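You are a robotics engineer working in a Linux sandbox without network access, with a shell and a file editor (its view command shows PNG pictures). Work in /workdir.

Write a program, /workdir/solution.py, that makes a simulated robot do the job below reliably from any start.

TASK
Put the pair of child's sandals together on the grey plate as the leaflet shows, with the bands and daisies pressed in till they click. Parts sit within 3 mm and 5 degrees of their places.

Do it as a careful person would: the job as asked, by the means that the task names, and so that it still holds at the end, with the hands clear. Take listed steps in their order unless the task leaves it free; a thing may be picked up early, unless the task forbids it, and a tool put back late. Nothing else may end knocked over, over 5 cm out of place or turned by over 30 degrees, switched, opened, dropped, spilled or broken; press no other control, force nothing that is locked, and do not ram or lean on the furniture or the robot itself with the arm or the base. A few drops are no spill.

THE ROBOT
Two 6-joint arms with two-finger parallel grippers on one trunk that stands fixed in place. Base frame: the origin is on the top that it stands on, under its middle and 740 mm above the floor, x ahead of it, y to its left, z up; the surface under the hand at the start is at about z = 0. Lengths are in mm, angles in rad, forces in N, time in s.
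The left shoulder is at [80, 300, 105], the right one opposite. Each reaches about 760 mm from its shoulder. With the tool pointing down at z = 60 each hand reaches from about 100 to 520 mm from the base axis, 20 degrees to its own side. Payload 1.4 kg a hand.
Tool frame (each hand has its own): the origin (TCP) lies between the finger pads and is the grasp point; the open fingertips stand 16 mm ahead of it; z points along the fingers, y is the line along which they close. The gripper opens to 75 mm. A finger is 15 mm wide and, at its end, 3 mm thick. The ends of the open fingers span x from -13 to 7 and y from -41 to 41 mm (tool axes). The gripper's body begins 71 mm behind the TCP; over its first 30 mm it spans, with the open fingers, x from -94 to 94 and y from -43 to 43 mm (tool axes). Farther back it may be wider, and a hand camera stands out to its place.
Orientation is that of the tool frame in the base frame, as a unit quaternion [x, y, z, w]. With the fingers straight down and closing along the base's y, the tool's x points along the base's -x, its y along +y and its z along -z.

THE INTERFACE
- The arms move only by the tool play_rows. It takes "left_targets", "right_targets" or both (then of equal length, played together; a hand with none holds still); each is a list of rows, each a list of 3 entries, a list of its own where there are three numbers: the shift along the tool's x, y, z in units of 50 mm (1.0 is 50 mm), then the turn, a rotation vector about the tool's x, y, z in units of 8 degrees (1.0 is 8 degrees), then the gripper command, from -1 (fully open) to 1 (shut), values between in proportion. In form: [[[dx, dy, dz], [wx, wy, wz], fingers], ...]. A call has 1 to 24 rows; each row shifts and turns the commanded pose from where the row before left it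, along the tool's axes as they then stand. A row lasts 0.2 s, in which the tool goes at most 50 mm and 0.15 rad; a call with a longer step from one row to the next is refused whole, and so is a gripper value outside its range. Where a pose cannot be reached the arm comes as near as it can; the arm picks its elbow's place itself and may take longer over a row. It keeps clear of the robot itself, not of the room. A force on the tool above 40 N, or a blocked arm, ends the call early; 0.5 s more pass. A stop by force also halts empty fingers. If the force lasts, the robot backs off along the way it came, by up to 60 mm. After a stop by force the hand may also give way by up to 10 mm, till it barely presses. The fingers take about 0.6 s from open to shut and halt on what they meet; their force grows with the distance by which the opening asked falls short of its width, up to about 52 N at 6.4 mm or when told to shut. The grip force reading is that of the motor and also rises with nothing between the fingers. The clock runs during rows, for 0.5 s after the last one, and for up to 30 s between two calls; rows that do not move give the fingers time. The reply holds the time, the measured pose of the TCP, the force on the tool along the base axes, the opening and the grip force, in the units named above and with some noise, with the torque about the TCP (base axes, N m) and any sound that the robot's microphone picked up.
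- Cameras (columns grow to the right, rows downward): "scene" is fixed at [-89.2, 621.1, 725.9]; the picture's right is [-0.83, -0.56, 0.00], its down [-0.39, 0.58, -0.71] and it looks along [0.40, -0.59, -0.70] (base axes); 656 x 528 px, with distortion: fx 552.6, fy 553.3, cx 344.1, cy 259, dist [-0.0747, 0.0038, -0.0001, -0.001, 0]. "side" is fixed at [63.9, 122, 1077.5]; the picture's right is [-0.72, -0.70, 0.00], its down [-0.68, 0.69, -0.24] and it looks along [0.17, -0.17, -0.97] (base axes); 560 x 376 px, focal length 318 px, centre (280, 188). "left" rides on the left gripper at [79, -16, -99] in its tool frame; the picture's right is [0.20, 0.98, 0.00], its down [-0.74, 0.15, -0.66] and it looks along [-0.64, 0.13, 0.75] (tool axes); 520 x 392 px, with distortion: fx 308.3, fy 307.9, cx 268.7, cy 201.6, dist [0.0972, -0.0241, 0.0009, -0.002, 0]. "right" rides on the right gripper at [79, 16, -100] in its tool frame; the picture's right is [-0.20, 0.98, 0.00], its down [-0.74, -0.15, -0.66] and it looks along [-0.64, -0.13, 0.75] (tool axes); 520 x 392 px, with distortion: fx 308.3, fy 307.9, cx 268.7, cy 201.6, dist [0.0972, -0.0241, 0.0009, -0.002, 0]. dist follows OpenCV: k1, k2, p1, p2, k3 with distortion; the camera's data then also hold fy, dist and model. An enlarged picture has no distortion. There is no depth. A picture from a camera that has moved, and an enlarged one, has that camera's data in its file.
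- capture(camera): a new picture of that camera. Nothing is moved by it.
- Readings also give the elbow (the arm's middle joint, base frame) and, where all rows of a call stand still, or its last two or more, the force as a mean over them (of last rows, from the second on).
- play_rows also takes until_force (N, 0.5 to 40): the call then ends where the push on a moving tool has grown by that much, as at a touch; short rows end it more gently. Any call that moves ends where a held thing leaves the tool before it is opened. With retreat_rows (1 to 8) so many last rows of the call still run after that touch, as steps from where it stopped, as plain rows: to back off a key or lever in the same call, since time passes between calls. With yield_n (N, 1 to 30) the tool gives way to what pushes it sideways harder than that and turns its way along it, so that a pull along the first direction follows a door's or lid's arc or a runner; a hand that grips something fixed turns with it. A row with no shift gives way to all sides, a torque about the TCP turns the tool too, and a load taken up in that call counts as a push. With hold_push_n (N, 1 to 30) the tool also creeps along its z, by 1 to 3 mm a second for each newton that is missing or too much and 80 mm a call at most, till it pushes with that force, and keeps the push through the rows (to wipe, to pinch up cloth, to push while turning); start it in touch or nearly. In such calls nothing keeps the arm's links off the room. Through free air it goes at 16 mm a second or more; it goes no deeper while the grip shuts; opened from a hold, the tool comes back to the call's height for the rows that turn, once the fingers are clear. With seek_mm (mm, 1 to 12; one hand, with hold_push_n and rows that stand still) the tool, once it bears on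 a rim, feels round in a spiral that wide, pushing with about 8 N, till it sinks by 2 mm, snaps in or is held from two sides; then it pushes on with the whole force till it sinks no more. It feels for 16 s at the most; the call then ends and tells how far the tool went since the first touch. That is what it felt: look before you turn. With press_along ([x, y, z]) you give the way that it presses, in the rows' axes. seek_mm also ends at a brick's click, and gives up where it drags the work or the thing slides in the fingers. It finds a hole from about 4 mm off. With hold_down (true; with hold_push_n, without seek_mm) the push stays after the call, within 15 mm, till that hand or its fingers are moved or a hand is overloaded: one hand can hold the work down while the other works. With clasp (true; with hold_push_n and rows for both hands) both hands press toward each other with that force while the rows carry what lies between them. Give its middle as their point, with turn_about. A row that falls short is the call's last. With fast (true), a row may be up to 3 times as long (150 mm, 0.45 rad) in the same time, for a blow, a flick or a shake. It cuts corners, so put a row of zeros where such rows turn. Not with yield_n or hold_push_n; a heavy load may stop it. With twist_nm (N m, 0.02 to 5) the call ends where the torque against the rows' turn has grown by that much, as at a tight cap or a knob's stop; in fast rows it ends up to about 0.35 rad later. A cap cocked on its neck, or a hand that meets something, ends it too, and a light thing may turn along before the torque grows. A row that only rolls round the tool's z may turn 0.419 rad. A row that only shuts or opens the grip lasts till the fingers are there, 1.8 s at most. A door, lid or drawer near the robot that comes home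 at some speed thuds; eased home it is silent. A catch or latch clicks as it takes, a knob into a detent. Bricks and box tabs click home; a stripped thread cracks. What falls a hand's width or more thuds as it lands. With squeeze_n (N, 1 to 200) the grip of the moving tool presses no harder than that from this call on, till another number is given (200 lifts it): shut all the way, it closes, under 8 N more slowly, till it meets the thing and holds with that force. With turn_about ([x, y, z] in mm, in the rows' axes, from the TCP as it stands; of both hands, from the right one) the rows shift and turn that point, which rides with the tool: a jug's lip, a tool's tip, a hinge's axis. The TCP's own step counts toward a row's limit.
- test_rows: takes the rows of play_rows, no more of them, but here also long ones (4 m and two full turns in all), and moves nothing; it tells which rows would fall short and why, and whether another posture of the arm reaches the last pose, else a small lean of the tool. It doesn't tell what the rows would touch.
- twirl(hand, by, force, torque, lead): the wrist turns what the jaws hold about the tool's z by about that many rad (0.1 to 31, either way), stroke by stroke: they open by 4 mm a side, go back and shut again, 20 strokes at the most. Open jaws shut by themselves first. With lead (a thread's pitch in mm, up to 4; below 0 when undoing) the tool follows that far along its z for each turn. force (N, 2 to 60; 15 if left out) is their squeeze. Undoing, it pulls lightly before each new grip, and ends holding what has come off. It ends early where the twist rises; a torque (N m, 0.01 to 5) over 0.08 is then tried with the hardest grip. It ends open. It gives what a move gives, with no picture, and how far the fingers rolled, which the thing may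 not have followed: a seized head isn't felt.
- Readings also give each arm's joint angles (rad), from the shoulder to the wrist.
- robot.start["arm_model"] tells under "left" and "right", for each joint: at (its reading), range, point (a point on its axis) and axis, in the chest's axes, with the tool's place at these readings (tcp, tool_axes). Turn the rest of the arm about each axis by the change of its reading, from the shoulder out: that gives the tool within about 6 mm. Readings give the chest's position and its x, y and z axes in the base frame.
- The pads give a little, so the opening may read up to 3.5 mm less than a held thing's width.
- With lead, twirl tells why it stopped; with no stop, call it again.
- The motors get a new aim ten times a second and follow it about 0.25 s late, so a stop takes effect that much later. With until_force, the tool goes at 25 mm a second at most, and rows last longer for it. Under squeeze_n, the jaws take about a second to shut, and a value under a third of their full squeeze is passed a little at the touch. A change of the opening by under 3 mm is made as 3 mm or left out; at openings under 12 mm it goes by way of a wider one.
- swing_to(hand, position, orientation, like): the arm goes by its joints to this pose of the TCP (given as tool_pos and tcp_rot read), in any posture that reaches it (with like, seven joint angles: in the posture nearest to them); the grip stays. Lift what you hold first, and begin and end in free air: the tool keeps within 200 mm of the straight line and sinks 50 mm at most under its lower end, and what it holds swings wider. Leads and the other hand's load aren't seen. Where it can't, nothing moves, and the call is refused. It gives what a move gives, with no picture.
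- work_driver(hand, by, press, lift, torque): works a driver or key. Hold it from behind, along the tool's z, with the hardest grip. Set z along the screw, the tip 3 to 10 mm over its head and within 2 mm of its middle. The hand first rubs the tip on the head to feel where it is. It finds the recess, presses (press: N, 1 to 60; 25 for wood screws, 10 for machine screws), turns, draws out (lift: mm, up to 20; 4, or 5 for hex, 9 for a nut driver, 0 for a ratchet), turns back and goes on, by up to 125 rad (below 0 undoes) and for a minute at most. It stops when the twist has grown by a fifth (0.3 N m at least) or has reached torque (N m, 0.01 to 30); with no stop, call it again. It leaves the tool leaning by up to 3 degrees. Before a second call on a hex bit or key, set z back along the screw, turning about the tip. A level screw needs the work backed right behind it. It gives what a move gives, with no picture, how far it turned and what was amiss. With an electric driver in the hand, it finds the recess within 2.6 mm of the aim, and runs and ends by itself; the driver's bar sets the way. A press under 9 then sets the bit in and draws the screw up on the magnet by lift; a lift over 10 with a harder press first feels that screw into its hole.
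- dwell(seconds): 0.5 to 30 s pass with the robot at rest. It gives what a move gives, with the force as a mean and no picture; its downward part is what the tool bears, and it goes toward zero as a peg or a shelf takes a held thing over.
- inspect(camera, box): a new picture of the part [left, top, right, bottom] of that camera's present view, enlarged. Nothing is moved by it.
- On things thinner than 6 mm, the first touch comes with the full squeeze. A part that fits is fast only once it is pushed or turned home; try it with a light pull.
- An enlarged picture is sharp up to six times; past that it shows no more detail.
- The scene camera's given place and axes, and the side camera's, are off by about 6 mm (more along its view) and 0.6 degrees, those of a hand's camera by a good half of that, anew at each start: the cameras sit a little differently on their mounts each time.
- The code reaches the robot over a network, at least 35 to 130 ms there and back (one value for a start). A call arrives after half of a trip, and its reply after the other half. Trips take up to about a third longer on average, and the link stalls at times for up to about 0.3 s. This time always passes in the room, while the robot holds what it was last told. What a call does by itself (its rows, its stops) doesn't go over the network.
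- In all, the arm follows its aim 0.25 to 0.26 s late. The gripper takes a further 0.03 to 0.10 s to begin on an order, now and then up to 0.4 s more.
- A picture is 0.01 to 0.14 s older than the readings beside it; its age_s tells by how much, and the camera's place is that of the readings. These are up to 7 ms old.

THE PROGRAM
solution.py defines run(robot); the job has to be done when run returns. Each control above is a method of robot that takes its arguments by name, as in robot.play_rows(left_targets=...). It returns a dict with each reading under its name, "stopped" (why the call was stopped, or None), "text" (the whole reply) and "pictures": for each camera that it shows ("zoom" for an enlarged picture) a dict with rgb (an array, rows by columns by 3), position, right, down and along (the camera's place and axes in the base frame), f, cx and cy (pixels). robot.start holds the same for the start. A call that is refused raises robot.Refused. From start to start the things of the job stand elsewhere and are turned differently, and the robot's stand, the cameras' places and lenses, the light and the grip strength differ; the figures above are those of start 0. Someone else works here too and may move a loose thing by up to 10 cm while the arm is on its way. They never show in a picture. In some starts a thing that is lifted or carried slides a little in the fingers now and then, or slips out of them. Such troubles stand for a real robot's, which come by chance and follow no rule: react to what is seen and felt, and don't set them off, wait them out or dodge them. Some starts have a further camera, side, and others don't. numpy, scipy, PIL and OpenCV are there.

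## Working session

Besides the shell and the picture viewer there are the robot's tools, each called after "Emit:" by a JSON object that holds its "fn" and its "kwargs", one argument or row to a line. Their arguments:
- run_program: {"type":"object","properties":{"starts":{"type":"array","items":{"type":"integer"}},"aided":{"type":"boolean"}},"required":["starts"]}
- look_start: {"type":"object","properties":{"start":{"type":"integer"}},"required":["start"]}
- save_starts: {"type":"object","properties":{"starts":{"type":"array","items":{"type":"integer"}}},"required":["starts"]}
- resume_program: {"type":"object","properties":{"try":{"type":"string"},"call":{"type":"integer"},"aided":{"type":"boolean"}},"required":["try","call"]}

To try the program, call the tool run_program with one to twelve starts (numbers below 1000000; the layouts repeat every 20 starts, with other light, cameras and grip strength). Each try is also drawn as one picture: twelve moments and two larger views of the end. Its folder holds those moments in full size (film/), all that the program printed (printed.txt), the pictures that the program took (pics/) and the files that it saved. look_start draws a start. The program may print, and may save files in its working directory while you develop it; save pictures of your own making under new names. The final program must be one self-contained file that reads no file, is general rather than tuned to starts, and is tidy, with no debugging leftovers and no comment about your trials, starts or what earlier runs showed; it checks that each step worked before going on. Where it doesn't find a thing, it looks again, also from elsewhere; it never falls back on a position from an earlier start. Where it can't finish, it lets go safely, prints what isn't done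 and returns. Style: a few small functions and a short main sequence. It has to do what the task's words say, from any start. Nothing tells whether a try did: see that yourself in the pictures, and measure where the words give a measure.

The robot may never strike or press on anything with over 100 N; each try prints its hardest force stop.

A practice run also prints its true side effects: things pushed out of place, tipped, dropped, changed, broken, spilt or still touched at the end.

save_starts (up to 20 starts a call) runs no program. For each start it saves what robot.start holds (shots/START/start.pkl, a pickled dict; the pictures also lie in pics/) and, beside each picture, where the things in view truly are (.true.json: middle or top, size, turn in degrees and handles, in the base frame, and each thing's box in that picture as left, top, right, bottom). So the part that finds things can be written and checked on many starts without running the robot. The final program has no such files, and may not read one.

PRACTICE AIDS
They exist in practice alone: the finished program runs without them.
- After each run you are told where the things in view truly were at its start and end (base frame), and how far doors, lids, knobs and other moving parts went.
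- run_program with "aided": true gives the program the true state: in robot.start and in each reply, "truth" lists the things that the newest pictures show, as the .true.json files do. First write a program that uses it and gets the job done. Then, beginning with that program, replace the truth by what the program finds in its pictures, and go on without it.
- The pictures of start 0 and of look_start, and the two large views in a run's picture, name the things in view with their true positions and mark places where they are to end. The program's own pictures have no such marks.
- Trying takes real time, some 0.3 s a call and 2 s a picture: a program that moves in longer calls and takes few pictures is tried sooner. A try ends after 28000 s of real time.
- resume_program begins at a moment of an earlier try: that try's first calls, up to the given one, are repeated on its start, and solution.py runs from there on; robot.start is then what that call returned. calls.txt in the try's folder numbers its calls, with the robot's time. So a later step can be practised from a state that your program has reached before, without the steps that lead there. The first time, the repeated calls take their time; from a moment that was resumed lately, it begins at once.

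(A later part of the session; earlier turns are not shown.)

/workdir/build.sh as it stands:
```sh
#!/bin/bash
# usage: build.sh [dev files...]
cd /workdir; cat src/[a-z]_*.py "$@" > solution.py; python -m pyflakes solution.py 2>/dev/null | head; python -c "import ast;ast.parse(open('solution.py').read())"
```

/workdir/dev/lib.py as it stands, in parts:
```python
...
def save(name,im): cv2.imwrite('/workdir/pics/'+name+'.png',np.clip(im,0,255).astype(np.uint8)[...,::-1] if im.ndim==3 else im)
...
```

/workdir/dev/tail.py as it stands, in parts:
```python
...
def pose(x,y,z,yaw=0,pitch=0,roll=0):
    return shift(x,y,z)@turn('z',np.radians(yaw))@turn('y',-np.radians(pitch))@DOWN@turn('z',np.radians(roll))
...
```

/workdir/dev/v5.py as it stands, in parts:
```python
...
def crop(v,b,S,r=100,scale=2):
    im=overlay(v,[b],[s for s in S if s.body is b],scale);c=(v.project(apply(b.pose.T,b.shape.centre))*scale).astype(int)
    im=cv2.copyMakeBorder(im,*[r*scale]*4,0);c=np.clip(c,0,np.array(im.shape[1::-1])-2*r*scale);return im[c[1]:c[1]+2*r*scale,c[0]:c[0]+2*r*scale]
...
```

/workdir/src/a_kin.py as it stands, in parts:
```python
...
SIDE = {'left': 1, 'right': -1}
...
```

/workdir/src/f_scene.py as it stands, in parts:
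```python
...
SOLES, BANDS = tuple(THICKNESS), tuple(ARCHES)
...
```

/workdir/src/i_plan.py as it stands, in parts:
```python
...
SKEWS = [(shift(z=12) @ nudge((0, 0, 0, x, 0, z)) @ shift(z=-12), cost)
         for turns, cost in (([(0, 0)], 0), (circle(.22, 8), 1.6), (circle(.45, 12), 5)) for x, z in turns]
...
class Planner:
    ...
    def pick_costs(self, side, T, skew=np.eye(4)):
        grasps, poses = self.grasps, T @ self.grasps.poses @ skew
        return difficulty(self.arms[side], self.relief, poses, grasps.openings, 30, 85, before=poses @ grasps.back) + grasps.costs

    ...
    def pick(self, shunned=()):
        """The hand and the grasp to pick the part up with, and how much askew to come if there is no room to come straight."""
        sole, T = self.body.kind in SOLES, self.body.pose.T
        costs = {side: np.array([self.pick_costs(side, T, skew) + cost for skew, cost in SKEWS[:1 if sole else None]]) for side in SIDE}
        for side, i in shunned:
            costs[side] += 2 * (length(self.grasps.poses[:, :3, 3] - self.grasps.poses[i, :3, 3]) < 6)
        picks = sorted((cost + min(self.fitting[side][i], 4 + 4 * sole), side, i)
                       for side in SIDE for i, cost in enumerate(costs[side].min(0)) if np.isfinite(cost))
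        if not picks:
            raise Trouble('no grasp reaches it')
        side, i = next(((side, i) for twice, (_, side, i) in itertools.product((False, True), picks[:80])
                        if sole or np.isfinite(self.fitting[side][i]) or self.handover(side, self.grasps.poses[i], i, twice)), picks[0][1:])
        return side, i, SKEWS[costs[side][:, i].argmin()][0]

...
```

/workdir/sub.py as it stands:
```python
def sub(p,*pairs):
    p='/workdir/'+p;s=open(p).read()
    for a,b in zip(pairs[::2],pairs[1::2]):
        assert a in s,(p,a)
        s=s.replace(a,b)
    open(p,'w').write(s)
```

```bash
cd /workdir; cat src/c_vision.py
```

```text
# ---------------------------------------------------------------- estimates

class Offsets:
    """Six estimated numbers that are expected to be near a given value."""

    def __init__(self, spread, expected=0.):
        self.spread, self.expected = np.ones(6) * spread, np.ones(6) * expected
        self.value = self.expected.copy()

    def error(self):
        return self.value - self.expected

    def step(self, change):
        self.value = self.value + change


class Pose:
    """An estimated pose that is expected to stay near where it was set."""

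    def __init__(self, T, spread):
        self.set(T, spread)

    def set(self, T, spread):
        self.T, self.expected, self.spread = T, T, np.array(spread, float)

    def error(self):
        return six(inv(self.expected) @ self.T)

    def step(self, change):
        self.T = self.T @ nudge(change)


def spread(mm, degrees):
    return np.r_[np.ones(3) * mm, np.ones(3) * degrees * DEGREE]


FREE, LEVEL = spread(50, 40), spread((50, 50, .2), (.1, .1, 40))
PLAY = (.002, .001, .001, .002, .003, .003)


class Arm:
    """What the pictures have shown of how an arm truly stands for its readings."""

    def __init__(self, side, mount):
        self.side, self.given_mount, self.foot = side, mount, shift(60, 300 * SIDE[side])
        self.stand = Pose(self.foot @ nudge((0, 0, 0, .003 * SIDE[side], -.012, 0)), (9, 3, 1.5, .003, .004, 1e-6))
        self.offsets = Offsets((.008, .008, .01, .03, .028, .04), (-.005, .002, .005, 0, 0, 0))
        self.sag = Offsets((1e-6, .001, .002, .008, .008, 1e-6), (0, .0005, .001, .007, .017, 0))
        self.mount = Pose(mount, (2.5, 2.5, 5, .006, .006, .005))

    def unknowns(self):
        return [self.stand, self.offsets, self.sag, self.mount]

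    def bend(self, q):
        return self.offsets.value + self.sag.value * weight_torques(self.side, q)

    def base(self):
        return self.stand.T @ inv(self.foot)

    def angles(self, T):
        return inverse(self.side, inv(self.base()) @ T)

    def limbs(self, angles):
        """The centres of balls that hold the arm up to the wrist."""
        frames = links(self.side, angles)
        return np.concatenate([apply(self.base() @ frames[k], centres) for k, centres in LIMBS], -2)

    def slack(self, angles):
        return slack(angles - self.offsets.value)


class Posture:
    """An arm at one moment."""

    def __init__(self, arm, q, opening, before=None):
        self.arm, self.q, self.opening = arm, q, opening
        self.load, self.joints = weight_torques(arm.side, q), joint_twists(arm.side, q)
        self.play = Offsets(PLAY, before.play.value * np.exp(-length(q - before.q) / .5) if before else 0.)

    def angles(self):
        return self.q + self.arm.offsets.value + self.arm.sag.value * self.load + self.play.value

    def tool(self):
        return self.arm.base() @ links(self.arm.side, self.angles())[-1]

    def effects(self):
        return [(self.play, self.joints), (self.arm.offsets, self.joints), (self.arm.sag, self.joints * self.load),
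                (self.arm.stand, twists(self.arm.stand.T))]


class Body:
    """A thing and its pose: in the base frame, or in the frame of the tool that holds it."""

    def __init__(self, kind, side, shape, T, sure=FREE):
        self.kind, self.side, self.shape, self.pose = kind, side, shape, Pose(T, sure)
        self.holder, self.grasp, self.local = None, None, np.eye(4)

    def origin(self, postures=None):
        return postures[self.holder].tool() @ self.pose.T if self.holder else self.pose.T

    def where(self, postures=None):
        """Maps the shape into the base frame; it may be squashed, or lie on a body whose pose it shares."""
        return self.origin(postures) @ self.local

    def effects(self, postures):
        carried = postures[self.holder].effects() if self.holder else []
        return [(self.pose, twists(self.origin(postures)))] + carried


# ---------------------------------------------------------------- pictures

def camera_pose(picture):
    axes = np.c_[picture['right'], picture['down'], picture['along']]
    return frame(Rotation.from_matrix(axes).as_matrix(), picture['position'])


def sample(image, uv):
    uv = uv.astype(np.float32)
    flat = uv.reshape(-1, uv.shape[-2], 2)
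    values = cv2.remap(image, flat[..., 0], flat[..., 1], cv2.INTER_LINEAR, borderMode=cv2.BORDER_CONSTANT)
    return values.reshape(uv.shape[:-1] + image.shape[2:])


def disc(radius):
    return cv2.getStructuringElement(cv2.MORPH_ELLIPSE, (2 * int(np.ceil(radius)) + 1,) * 2)


def grow(mask, pixels):
    return cv2.dilate(mask, disc(pixels))


def ramp(value, low, high):
    return np.clip((value - low) / (high - low), 0, 1)


def colour_map(rgb, name):
    """A picture in which things of the named colour stand out."""
    r, g, b = np.moveaxis(np.log(rgb + 10), -1, 0)
    maps = {'white': lambda: 2 * b, 'bright': lambda: r + g, 'dark': lambda: -r - g,
            'pale': lambda: ramp(-np.hypot(r - g, g - b - .02), -.24, -.06) * ramp(g, 4.3, 4.7),
            'plain': lambda: ramp(-np.hypot(r - g, g - b - .02), -.28, -.06) * ramp(g, 3.5, 4.7),
            'grey': lambda: ramp(r + b - 2 * g, -.3, -.05),
            'teal': lambda: ramp(b - r, .2, .7),
            'yellow': lambda: ramp(g - b - 1.5 * abs(r - g - .12), .3, .8),
            'golden': lambda: ramp(g - b, .15, .85),
            'pink': lambda: ramp(r - g + 1.2 * (b - g), .15, .7)}
    return maps[name]().astype(np.float32)


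def nearer_part(corners, depth):
    """What is left of a convex piece when all beyond a depth is cut off."""
    near = corners[corners[:, 2] <= depth]
    ways = corners[corners[:, 2] > depth][:, None] - near
    return np.vstack([near, *(near + ways * (depth - near[:, 2:]) / ways[..., 2:])])


class View:
    """A picture of a hand's camera, freed of distortion, with the postures of the arms at that time."""

    def __init__(self, picture, side, postures, balance=1.):
        self.side, self.postures, self.arm = side, postures, postures[side].arm
        self.focal = np.array([picture['f'], picture.get('fy', picture['f'])])
        self.centre = np.array([picture['cx'], picture['cy']]) - .5
        self.rgb = picture['rgb'].astype(np.float32) * np.float32(balance)
        self.size = self.rgb.shape[1::-1]
        self.blind = np.zeros(self.rgb.shape[:2], np.uint8)
        if 'dist' in picture:
            K = np.c_[np.r_[np.diag(self.focal), [[0, 0]]], np.r_[self.centre, 1]]
            maps = cv2.initUndistortRectifyMap(K, np.array(picture['dist'], float), None, K, self.size, cv2.CV_32FC1)
            self.rgb = cv2.remap(self.rgb, *maps, cv2.INTER_CUBIC, borderMode=cv2.BORDER_REPLICATE).clip(0)
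            self.blind = cv2.remap(self.blind, *maps, cv2.INTER_NEAREST, borderValue=1)
        self.blind[[0, -1]] = self.blind[:, [0, -1]] = 1
        self.maps, self.off_paper = {}, 1

    def camera(self):
        return self.postures[self.side].tool() @ self.arm.mount.T

    def effects(self):
        return self.postures[self.side].effects() + [(self.arm.mount, twists(self.camera()))]

    def relative(self, body):
        return inv(self.camera()) @ body.where(self.postures)

    def pixels(self, points):
        """The pixels of points given in the camera's frame."""
        return points[..., :2] / np.maximum(points[..., 2:], 10) * self.focal + self.centre

    def project(self, points):
        return self.pixels(apply(inv(self.camera()), points))

    def rays(self, uv):
        local = np.concatenate([(uv - self.centre) / self.focal, np.ones(uv.shape[:-1] + (1,))], -1)
        return unit(local) @ self.camera()[:3, :3].T

    def on_level(self, uv, z):
        eye, rays = self.camera()[:3, 3], self.rays(uv)
        return eye + rays * ((z - eye[2]) / np.minimum(rays[..., 2], -1e-3))[..., None]

    def map(self, name):
        if name not in self.maps:
            level = colour_map(cv2.GaussianBlur(self.rgb, (0, 0), .7), name)
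            if name in ('teal', 'yellow', 'pink'):
                level = cv2.morphologyEx(level, cv2.MORPH_CLOSE, disc(self.focal[0] / 220))
            self.maps[name] = level
        return self.maps[name]

    def draw(self, shape, T, mask=None):
        """The mask of a shape whose pose in the camera's frame is T."""
        mask = np.zeros_like(self.blind) if mask is None else mask
        points = apply(T, shape.corners)
        corners = np.round(self.pixels(points) * 16).astype(np.int32)
        facing = ((shape.normals @ T[:3, :3].T) * points[shape.ends - 1]).sum(1) < 0
        for i in np.flatnonzero(facing):
            cv2.fillPoly(mask, [corners[shape.ends[i] - len(shape.faces[i]):shape.ends[i]]], 1, shift=4)
        return mask

    def grippers(self, depth=np.inf):
        """The mask of the arms, and of the grippers as far as they are nearer than a depth."""
        mask = np.zeros_like(self.blind)
        for posture in self.postures.values():
            T = inv(self.camera()) @ posture.tool()
            pieces = gripper_pieces(posture.arm.side, posture.opening)[:7 if posture.arm is self.arm else None]
            balls = [centre + at_height(circle(LIMB - 8), 0) for centre in apply(inv(self.camera()), posture.arm.limbs(posture.q))]
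            for points in [nearer_part(apply(T, piece), depth) for piece in pieces] + balls:
                if len(points) and points[:, 2].min() > 20:
                    cv2.fillConvexPoly(mask, cv2.convexHull(np.round(self.pixels(points)).astype(np.int32)), 1)
        return mask

    def clear(self, covers=(), margin=1.5, depth=np.inf):
        """The pixels that neither a gripper nor one of the covering bodies hides."""
        mask = self.grippers(depth)
        for body in covers:
            if self.sees(body):
                self.draw(body.shape, self.relative(body), mask)
        return 1 - (grow(mask, margin * self.focal[0] / 140) | grow(self.blind, 3))

    def sees(self, body):
        centre = apply(self.relative(body), body.shape.centre)
        reach = 1.5 * body.shape.radius * self.focal[0] / max(centre[2], 10)
        return centre[2] > 20 and (abs(self.pixels(centre) - np.divide(self.size, 2)) < np.divide(self.size, 2) + reach).all()


# ---------------------------------------------------------------- measuring and fitting

class Sighting:
    """Points of a body, each with a line in a picture on which it was seen to lie."""

    def __init__(self, view, body, found, expected, tolerance):
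        self.view, self.body, self.expected, self.tolerance = view, body, expected, tolerance
        self.points, self.uv, self.normals, self.weights = [np.concatenate(part) for part in zip(*found)]

    def misses(self):
        uv = self.view.pixels(apply(self.view.relative(self.body), self.points))
        return ((uv - self.uv) * self.normals).sum(1)

    def agreement(self):
        return self.weights[abs(self.misses()) < 1.5 * self.tolerance].sum()

    def equations(self, lenience):
        """The normal equations for a twist of the body; a blur that swells its outline evenly is let pass."""
        C, tolerance = self.view.camera(), self.tolerance * lenience
        world = apply(self.body.where(self.view.postures), self.points)
        local = apply(inv(C), world)
        misses = ((self.view.pixels(local) - self.uv) * self.normals).sum(1)
        slope = self.normals * self.view.focal / local[:, 2:]
        slope = np.c_[slope, -(slope * local[:, :2]).sum(1) / local[:, 2]] @ C[:3, :3].T
        J = np.c_[slope, np.cross(world, slope)]
        weights = self.weights / (1 + (misses / tolerance) ** 2) ** 2 / tolerance ** 2
        swell = weights * (self.weights == 1)
        pull = J.T @ swell / (swell.sum() + (2 / self.tolerance) ** 2)
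        return J.T @ (J * weights[:, None]) - np.outer(pull, J.T @ swell), J.T @ (misses * weights) - pull * (misses @ swell)


NOTHING = (np.zeros((0, 3)), np.zeros((0, 2)), np.zeros((0, 2)), np.zeros(0))


def find_rim(view, shape, T, colour, rim, clear, reach):
    """Looks across each visible edge for the step out of the body's colour."""
    points, clear = apply(T, rim[:, 0]), clear & view.off_paper if colour in ('white', 'plain') else clear
    tangent, outward, first, second, twin = np.moveaxis(rim[:, 1:] @ T[:3, :3].T, 1, 0)
    front = [(normal * points).sum(1) < 0 for normal in (first, second)]
    uv = view.pixels(points)
    normals = unit(view.pixels(points + .1 * tangent) - uv)[:, ::-1] * (1, -1)
    normals *= np.sign((normals * (view.pixels(points + .1 * outward) - uv)).sum(1))[:, None]
    keep = (front[0] != front[1]) & (points[:, 2] > 20) & (sample(clear, uv) > 0)
    apart = abs((normals * (view.pixels(points + twin) - uv)).sum(1)) * ((outward * points).sum(1) < 0)
    keep &= (apart < reach / 3) | (apart > 2.4 * reach)
    if colour == 'golden':
        before_petals = T[:3, 2] @ unit(T[:3, 3]) * np.sign(rim[:, 0, 2] - 1) < -.3
        keep &= before_petals | (sample(grow(view.draw(shape.coloured, T), 2), uv) == 0)
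    elif rim[:, 4].any():
        keep &= sample(view.draw(getattr(shape, 'coloured', shape), T), uv + 2 * normals) == 0
    if not keep.any():
        return NOTHING, 0
    uv, normals = uv[keep], normals[keep]
    steps = np.arange(-reach - 3, reach + 3.1, .5)
    lines = uv[:, None] + steps[:, None] * normals[:, None]
    level = sample(view.map(colour), lines)
    change = length(gaussian_filter1d(sample(view.rgb, lines), 1.5, axis=1, order=1))
    score = np.clip(np.roll(level, 4, 1) - np.roll(level, -4, 1), 0, .7) * (sample(clear, lines) > 0)
    score *= (change >= np.roll(change, 1, 1)) & (change >= np.roll(change, -1, 1)) & (abs(steps) <= reach)
    best = (score * change ** .5 / (1 + (steps / reach) ** 2)).argmax(1)
    i = np.arange(len(uv))
    before, peak, after = [change[i, (best + k) % len(steps)] for k in (-1, 0, 1)]
    offset = steps[best] + .25 * np.clip((after - before) / np.maximum(2 * peak - before - after, 1e-6), -1, 1)
    good = score[i, best] > .12
    return (rim[keep, 0][good], (uv + offset[:, None] * normals)[good], normals[good], np.ones(good.sum())), len(uv)


def find_holes(view, shape, T, clear, reach):
    """Finds the middle of each visible hole from its dark disc and then from its rim."""
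    found, expected = [NOTHING], 0
    rays, radii = at_height(circle(1, 24), 0), np.arange(-1.6, 1.61, .1)
    for *place, radius in shape.holes:
        local = apply(T, place)
        if T[:3, 2] @ unit(local) > -.25 or not sample(clear, view.pixels(apply(T, place + radius * rays))).all():
            continue
        expected += 16
        middle, wide = np.array(place), min(reach * local[2] / view.focal[0], 12)
        grid = np.arange(-wide - 2 * radius, wide + 2 * radius, .5)
        patch = middle + np.stack(np.broadcast_arrays(grid[None], grid[:, None], 0), -1)
        dark = sample(view.map('dark'), view.pixels(apply(T, patch)))
        blob = cv2.GaussianBlur(dark, (0, 0), 1.2 * radius) - cv2.GaussianBlur(dark, (0, 0), 3 * radius)
        middle = patch.reshape(-1, 3)[(blob * (length(patch - middle) <= wide + .5)).argmax()]
        for _ in range(3):
            lines = middle + rays[:, None] * (radius + radii)[:, None]
            light = sample(view.rgb, view.pixels(apply(T, lines))).mean(-1)
            rise = gaussian_filter1d(light, 2, axis=1, order=1)
            weights = np.maximum(rise - .6 * rise.max(1, keepdims=True), 0) + 1e-9
            offsets = weights @ radii / weights.sum(1)
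            move = 2 * offsets @ rays / len(rays)
            middle = middle + move
        round_enough = (offsets - rays @ move).std() < .3 and abs(offsets.mean()) < .6
        if round_enough and np.median(light[:, 0] / light[:, -1].clip(1)) < .85:
            found.append((np.array([place] * 2), view.pixels(apply(T, [middle] * 2)), np.eye(2), np.full(2, 8.)))
    return found, expected


def measure(view, body, clear, reach):
    """Looks for a body's holes and edges within so many mm of where they are expected."""
    T = view.relative(body)
    reach = max(reach * view.focal[0] / max(apply(T, body.shape.centre)[2], 60), 2.5)
    found, expected = find_holes(view, body.shape, T, clear, reach)
    for colour, rim in body.shape.rims:
        edges, count = find_rim(view, body.shape, T, colour, rim, clear, reach)
        found.append(edges)
        expected += count
    return Sighting(view, body, found, expected, reach / 3)


def solve(sightings, unknowns, lenience=1., rounds=2):
    """Changes the unknowns so that the bodies' points fall where they were seen."""
    index = {id(unknown): slice(6 * i, 6 * i + 6) for i, unknown in enumerate(unknowns)}
    stiffness = np.concatenate([unknown.spread for unknown in unknowns]) ** -2
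    for _ in range(rounds):
        H, g = np.diag(stiffness), stiffness * np.concatenate([unknown.error() for unknown in unknowns])
        for sighting in sightings:
            effect = np.zeros((6, len(g)))
            for sign, effects in ((1, sighting.body.effects(sighting.view.postures)), (-1, sighting.view.effects())):
                for unknown, twist in effects:
                    if id(unknown) in index:
                        effect[:, index[id(unknown)]] += sign * twist
            curvature, gradient = sighting.equations(lenience)
            H += effect.T @ curvature @ effect
            g += effect.T @ gradient
        for unknown, change in zip(unknowns, np.linalg.solve(H, -g).reshape(-1, 6)):
            unknown.step(change)


def plays(views):
    return list({id(p.play): p.play for view in views for p in view.postures.values()}.values())


def track(watched, unknowns, reaches):
    """Measures bodies in the clear parts of pictures and fits in turn, each time nearer to the expected edges."""
    sightings = []
    for reach in reaches:
        sightings = [measure(view, body, clear, reach) for view, body, clear in watched]
        solve(sightings, unknowns)
    return sightings


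def support(sightings, body):
    """The share of a body's expected edges that were found in place (one half if none are in sight), and their number."""
    own = [s for s in sightings if s.body is body]
    agreeing = sum(s.agreement() for s in own)
    return (agreeing + 3) / (sum(s.expected for s in own) + 6), agreeing
```

```bash
cd /workdir; cat > fl.py <<'E'
import sys,glob,os
from PIL import Image,ImageDraw
runs=[d for a in sys.argv[1:] for d in sorted(glob.glob(f'runs/{a}*'))]
cols=4
W,H=400,320
o=Image.new('RGB',(cols*W,((len(runs)*2+cols-1)//cols)*H))
for k,d in enumerate(runs):
    fs=sorted(glob.glob(d+'/film/*.png'))
    for j,f in enumerate((fs[0],fs[-1])):
        m=Image.open(f).convert('RGB').crop((70,0,570,400)).resize((W,H))
        ImageDraw.Draw(m).text((4,4),os.path.basename(d),fill=(255,0,0))
        i=2*k+j
        o.paste(m,((i%cols)*W,(i//cols)*H))
o.save('pics/m2.png')
E
python fl.py 049
```

```text
(no output)
```

View /workdir/pics/m2.png

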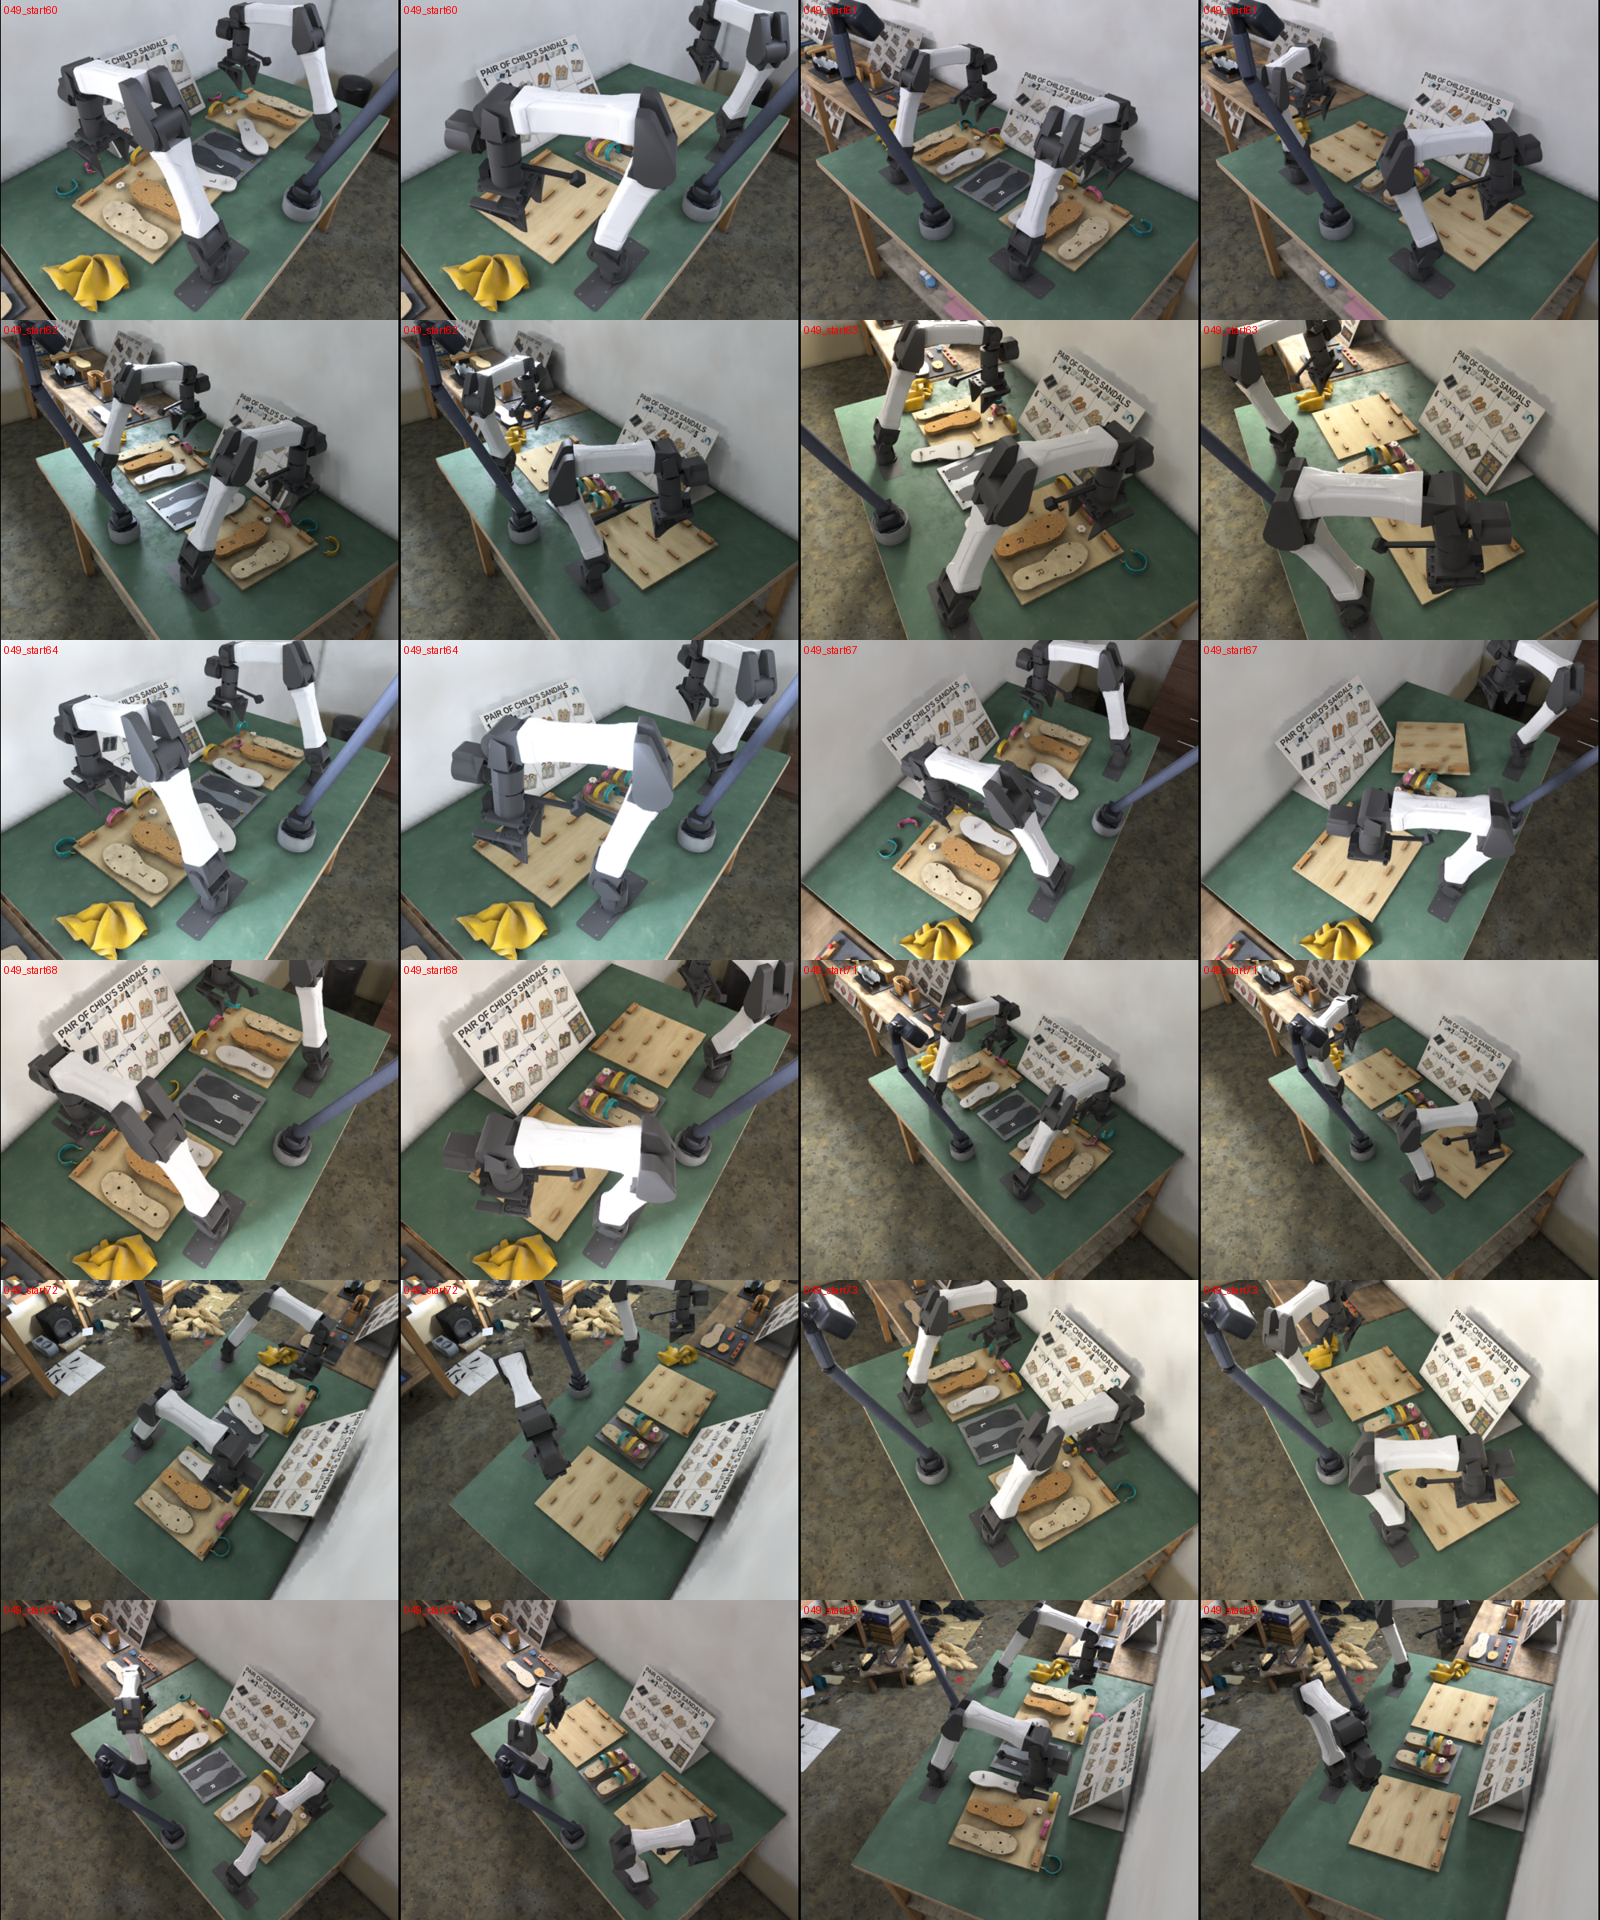

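```bash
cd /workdir; rm -rf /tmp/src_049; cp -r src /tmp/src_049; python - <<'E'
from sub import sub
sub('src/i_plan.py','''        """The hand and the grasp to pick the part up with, and how much askew to come if there is no room to come straight."""
        sole, T = self.body.kind in SOLES, self.body.pose.T
        costs = {side: np.array([self.pick_costs(side, T, skew) + cost for skew, cost in SKEWS[:1 if sole else None]]) for side in SIDE}
''','''        """The hand and the grasp to pick the part up with, and how much askew to come if there is no room to come straight.

        Only a small part that lies loose may be taken askew: pegs that stand in holes would jam."""
        sole, T = self.body.kind in SOLES, self.body.pose.T
        skews = SKEWS[:1] if sole or (T[2, 2] > .95 and T[2, 3] > 15) else SKEWS
        costs = {side: np.array([self.pick_costs(side, T, skew) + cost for skew, cost in skews]) for side in SIDE}
''')
E
cat dev/fake.py; ls dev
```

```text
from v7 import *
import traceback
import lib
NOTES=[]
class Fake:
    Refused=type('Refused',(Exception,),{})
    def __init__(s,rig): s.T={h:links(h,REST)[-1] for h in SIDE};s.w={h:75. for h in SIDE};s.clock=0;s.hold={}
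    def reply(s):
        r=dict(stopped=None,clock=s.clock)
        for h in SIDE: r[h+'_joint angles']=np.insert(inverse(h,s.T[h]),2,0);r[h+'_grip_width']=s.w[h];r[h+'_grip_force']=0;r[h+'_ft_force']=0
        return r
    def play_rows(s,until_force=None,squeeze_n=None,**k):
        (h,rows),=k.items();h=h[:-8];assert len(rows)<=24
        for d,w,f in rows:
            assert length(np.array(d))<=1 and length(np.array(w))*8*DEGREE<=.15
            s.T[h]=s.T[h]@nudge(np.r_[np.array(d)*50,np.array(w)*8*DEGREE]);s.w[h]=max((1-f)*37.5,s.hold.get(h,0));s.clock+=.2
            if slack(inverse(h,s.T[h]))<-.0: NOTES.append('LIMIT')
        s.clock+=.5
        return s.reply()
lib.DEAD_BAND=np.zeros(6)
nop=lambda *a,**k:None
lib.dbg=lib.dbg_miss=nop
lib.dbg_way=lambda side,way:NOTES.append('noway') if not way else None
def look_at(self,body,sides,beneath=(),sure=None):
    if len(beneath) and len(sides)<2 and body.holder and NOTES[-1]!='1cam': NOTES.append('1cam')
Hands.look_at=look_at;Hands.is_turned_over=Hands.search=nop
_take=Hands.take
def take(self,side,body,grasps,i,cameras,skew=np.eye(4)):
    self.rig.robot.hold[side]=grasps.widths[i];NOTES.append(side[0].upper()+('p' if grasps.widths[i]<5 else '')+'%d'%np.degrees(np.arccos(-self.rig.tool(side)[2,2]))+('e%.2f'%self.rig.postures[side].q[2])*bool(self.rig.postures[side].q[2]<.95)+'!'*bool(grasps.costs[i]>1.99)+'SKEW'*bool(skew[1,1]<.999));_take(self,side,body,grasps,i,cameras,skew)
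    body.pose.T=nudge(rng.normal(0,1,6)*spread(1,2))@body.pose.T
Hands.take=take
_lg=Hands.let_go
def let_go(self,side,opening): self.rig.robot.hold[side]=0;_lg(self,side,opening)
Hands.let_go=let_go
lib.dbg_record=nop
def lower(self,cameras,aside):
    side=self.body.holder;self.hands.look_at(self.body,cameras,self.beneath())
    self.rig.go(side,self.tool_at(0));self.rig.go(side,self.tool_at(0));NOTES.append('>%d'%np.degrees(np.arccos(-self.rig.tool(side)[2,2])));return True
Part.lower=lower
_pr=Part.press
def press(self):
    side,touch=self.plan.pressing();NOTES.append('P'+side[0]+'%d'%np.degrees(np.arccos(-touch[2,2])));self.rig.clicks+=1;_pr(self)
Part.press=press
_pd=Part.put_down
def put_down(self): NOTES.append('DOWN');_pd(self);self.body.pose.T=shift(z=5)@self.body.pose.T
Part.put_down=put_down
rng=np.random.default_rng(0)
if __name__=='__main__':
  for st in [int(a) for a in sys.argv[1:]] or NEW+OLD:
    rig,sc,views=scene_of(st);del views;t0=time.time()
    for b in sc.bodies.values(): b.local=np.eye(4)
    rig.robot=Fake(rig);rig.lag=dict.fromkeys(SIDE,np.zeros(6));rig.clicks=0;rig.fingers=dict.fromkeys(SIDE,-1.);rig.read(rig.robot.reply())
    hands=Hands(rig,sc);NOTES.clear()
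    for p in in_order(hands):
            NOTES.append('| '+p.body.kind[:2]+p.body.side[0]);p.clicks_before=rig.clicks
            try:
                for _ in range(8):
                    p.advance()
                    if not p.body.holder and p.is_home(): break
                else: NOTES.append('STUCK')
            except Trouble as e:
                NOTES.append(str(e).upper())
                for h in SIDE: rig.robot.T[h]=links(h,PARKED)[-1]
                rig.read(rig.robot.reply());p.body.holder=None;p.body.pose.T=p.goal();p.turned=np.eye(4)
            p.join()
    print(st,round(time.time()-t0),round(rig.robot.clock),' '.join(NOTES),flush=True)
D8.pkl
ba.pkl
band7.pkl
cal6.py
cfg.json
d1.py
d10.py
d11.py
d12.py
d13.py
d14.py
d15.py
d16.py
d17.py
d18.py
d19.py
d2.py
d20.py
d3.py
d4.py
d5.py
d6.py
d7.py
d8.py
d9.py
devrun.py
e1.py
e2.py
e3.py
e4.py
e5.py
e6.py
e7.py
e8.py
exp1.py
exp2.py
expbase.py
fake.py
final_037.py
kin.py
kin0.py
lib.py
obs.pkl
off.py
outline.pkl
sfit.py
soles.pkl
sv.py
t1.py
t2.py
t3.py
t4.py
t5.py
t6.py
t7.py
t8.py
t9.py
tail.py
u1.py
u10.py
u11.py
u12.py
u2.py
u3.py
u4.py
u5.py
u6.py
u7.py
u8.py
u9.py
v1.py
v10.py
v11.py
v12.py
v13.py
v14.py
v15.py
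v16.py
v17.py
v18.py
v19.py
v2.py
v20.py
v21.py
v22.py
v23.py
v24.py
v25.py
v3.py
v4.py
v5.py
v6.py
v7.py
v8.py
v9.py
w1.py
w2.py
w3.py
w4.py
w5.py
w6.py
x1.py
```

```bash
cd /workdir/dev; cat v7.py | head -30; (timeout 560 python fake.py 7 15 0 1 2 3 4 5 6 8 > /tmp/f1.txt 2>&1 &) ; timeout 560 python fake.py 9 10 11 12 13 14 16 17 18 19 > /tmp/f2.txt 2>&1; sleep 5; cat /tmp/f1.txt /tmp/f2.txt | sed 's/|.*| fo[lr][^|]*| in/| in/' | cut -c1-260
```

```text
from v3 import *
PL={'tread':0,'cork':7,'footbed':21}
def scene_of(st):
    rig,views,bodies=cal(st);B=fetch(f'/tmp/sc{st}.pkl');sc=Scene(shapes,B.values())
    for k,b in sc.bodies.items(): b.shape=shapes[k if k[1] else k[0]];b.grasp=None
    for s in SIDE: sc.add('board',s,sc.bodies['cork',s].pose.T)
    return rig,sc,views
def goal_of(sc,kind,side):
    T=sc.bodies['plate',None].pose.T@shift(y=SIDE[side]*SOLE_OFFSET)
    if kind in PL: return T@shift(z=PL[kind])
    T=T@shift(*peg_places('toe' if kind=='daisy' else kind,side).mean(0),26)
    return T@shift(z=SOCKET_TOP) if kind=='daisy' else T
if __name__=='__main__':
  for st in [int(a) for a in sys.argv[1:]] or NEW+OLD:
    rig,sc,views=scene_of(st);out=[];t0=time.time()
    for kind in SOLES+BANDS+('daisy',):
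        for side in SIDE:
            b=sc.bodies[kind,side];goal=goal_of(sc,kind,side)
            P=Planner(rig,b,goal,Relief(sc.others(b)))
            try:
                h,i=P.pick();G=P.grasps.poses[i];tilt=lambda T:round(np.degrees(np.arccos(-T[2,2])))
                o=f'{kind[:2]}{h[0].upper()}{"P" if P.grasps.widths[i]<5 else ""}{tilt(b.pose.T@G)}'
                for _ in range(3):
                    k=P.nearest_goal(h,G,i)
                    if k is not None: o+=f'>{tilt(P.goals[k]@G)}';break
                    if kind in SOLES:
                        T=P.resting_place(h,G,i,np.eye(4));b.pose.T=T;o+=' down%s '%mmdeg(T)[[0,1,2,5]].round().astype(int).tolist();h,i=P.pick();G=P.grasps.poses[i];o+=h[0].upper()
                    else:
                        i,M=P.handover(h,G,i);G=P.grasps.poses[i];h=other(h);o+='*'
            except Trouble as e: o=kind+' '+str(e).upper()
7 66 725 | inl Lp29 R71 >23 Pl11 | inr R9 L56 R80 >15 Pl11 | mil Lp5 R64 >25 Pl11 | mir R29 >29 Pl11 | tol Lp22 R64! >39 Pl11 | tor R14 >16 Pl11 | dal L1 >2 Pl11 | dar R16 >14 Pl11
15 62 707 | inr Rp15e0.84 L51 R78 >15 Pl12 | inl Lp21e0.95 R91 >31 Pl14 | mil L3 >4 Pl14 | mir R30 >26 Pl12 | tol L1 >4 Pl14 | tor Rp22 L44! R59 >44 Pl14 | dal L5 >45 Pl14 | dar R31 >32 Pl14
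0 66 686 | inl Lp14e0.95 R40 >13 Pl11 | inr Rp3 L67 >42 Pr12 | mil L15e0.88 >16 Pl11 | mir R0 >2 Pr12 | tol Lp29 R69 >14 Pr12 | tor Rp21e0.66 L37! >37 Pr12 | dal L16 >15 Pr12 | dar R2 >0 Pr12
1 61 674 | inl Lp13 R69! >18 Pl11 | inr Rp0 L101 >16 Pr12 | mil L0 >1 Pl11 | mir R13 >12 Pr12 | tol Lp7 R44! >41 Pl11 | tor R15 >19 Pr12 | dal L17 >18 Pl11 | dar R16 >12 Pr12
2 75 709 | inl Lp2 R24 >8 Pl11 | inr Rp13 L62 >15 Pr12 | mil Lp0 R82 >16 Pl11 | mir Rp14 L39 >27 Pr12 | tol L0 >3 Pl11 | tor R0 >1 Pr12 | dal L2 >2 Pl11 | dar R1 >1 Pr12
3 65 661 | inl Lp20 R70 >24 Pl11 | inr Rp15 L40 R61 >15 Pl11 | mil L0 >5 Pl11 | mir R29e0.91 >31 Pl11 | tol L15e0.91SKEW >9 Pl11 | tor R15 >16 Pl11 | dal L1 >1 Pl11 | dar R15 >15 Pl11
4 59 656 | inl Lp14 R45 >12 Pl11 | inr R0 >3 Pr12 | mil L14 >15 Pl11 | mir R0 >2 Pr12 | tol L15 >16 Pl11 | tor Rp7 L52 >20 Pr12 | dal L2 >3 Pl11 | dar R1 >2 Pr12
5 69 707 | inl Lp9 R69! >21 Pr11 | inr Rp16SKEW L69 R49 >1 Pr11 | mil L14 >16 Pr11 | mir R0 >2 Pr11 | tol Lp30 R58 >2 Pr11 | tor Rp40 L52 >28 Pr11 | dal R2 >2 Pr11 | dar R1 >1 Pr11
Traceback (most recent call last):
  File "/workdir/dev/fake.py", line 50, in <module>
    rig,sc,views=scene_of(st);del views;t0=time.time()
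                 ~~~~~~~~^^^^
  File "/workdir/dev/v7.py", line 4, in scene_of
    rig,views,bodies=cal(st);B=fetch(f'/tmp/sc{st}.pkl');sc=Scene(shapes,B.values())
                     ~~~^^^^
  File "/workdir/dev/v3.py", line 4, in cal
    rig,views,bodies=fetch(f'/tmp/cal{st}.pkl',0)
                     ~~~~~^^^^^^^^^^^^^^^^^^^^^^^
  File "/workdir/dev/tail.py", line 45, in fetch
    with open(name,'rb') as f: u=_U(f);u.robot=robot;o=u.load()
         ~~~~^^^^^^^^^^^
FileNotFoundError: [Errno 2] No such file or directory: '/tmp/cal6.pkl'
9 133 723 | inr R15 >12 Pr12 | inl Lp15 R31 >24 Pl11 | mil Lp2 R94 >15 Pl11 | mir R1 >4 Pr12 | tol Lp22 R64! >38 Pl11 | tor R15 >13 Pr12 | dar R1 >1 Pr12 | dal R28SKEW L89! R88 >14 Pl11
10 57 672 | inl Lp6 R39! >35 Pr11 | inr Rp29 L74 >26 Pr11 | mil L15e0.73 >14 Pr11 | mir R17 >22 Pr13 | tol L22 >27 Pr13 | tor R15 >11 Pr13 | dal L16 >14 Pr13 | dar R7 >44 Pr13
11 77 722 | inr Rp15 L90 >12 Pr12 | inl Lp12 R75 noway LIMIT LIMIT >13 Pl11 | mil Lp15 R54 >12 Pl11 | mir Rp15 L81 >12 Pr12 | tol L0 >7 Pl11 | tor Rp7 L58 >13 Pr12 | dar R1 >2 Pr12 | dal L10SKEW >14 Pl11
12 61 637 | inl Lp9 R67! >22 Pr11 | inr Rp20 L47 >18 Pr11 | mil L29 >31 Pr11 | mir R0 >1 Pr11 | tol L14 >12 Pr11 | tor R0 >2 Pr11 | dal L16 >17 Pr11 | dar R1 >4 Pr11
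13 64 665 | inl L1 >1 Pl12 | inr Rp14 L56 >7 Pr11 | mil L0 >1 Pl12 | mir R0 >1 Pr11 | tol L11SKEW >3 Pl12 | tor Rp7 L67! >40 Pr11 | dal L2 >2 Pl12 | dar R1 >0 Pr11
14 64 653 | inl L0 >0 Pl11 | inr R45 >2 Pr12 | mir R0 >2 Pr12 | mil Lp14 R51 >10 Pl11 | tol Lp30 R66 >12 Pl11 | tor R0 >4 Pr12 | dal L16 >15 Pl11 | dar R1 >5 Pr12
16 60 723 | inr Rp12 L58 >33 Pl11 | inl Lp14 R67! >36 Pl11 | mil Lp0 R59 >31 Pl11 | mir R15 >17 Pl11 | tor R55SKEW L57 >39 Pl11 | tol Lp20 R44! >40 Pl13 | dal L3 >2 Pl13 | dar R16 >14 Pl11
```

```bash
cd /workdir; pkill -f fake.py; echo '{}' > dev/cfg.json; ./build.sh dev/tail.py dev/devrun.py; cat chk.py
```

```text
import sys,glob,re
for r in sys.argv[1:]:
    for d in sorted(glob.glob(f'/workdir/runs/{r}*')):
        t=open(d+'/printed.txt').read()
        print('==',d[14:],t.strip().split('\n')[-1][:100])
        for l in t.split('\n'):
            if re.search(r'TROUBLE|Stopped|STOPPED|Error|HEARD [^s]|put down|press .* None \[|in stopped in row 1 ',l): print('   ',l[:170].replace('stopped in row','row'))
```

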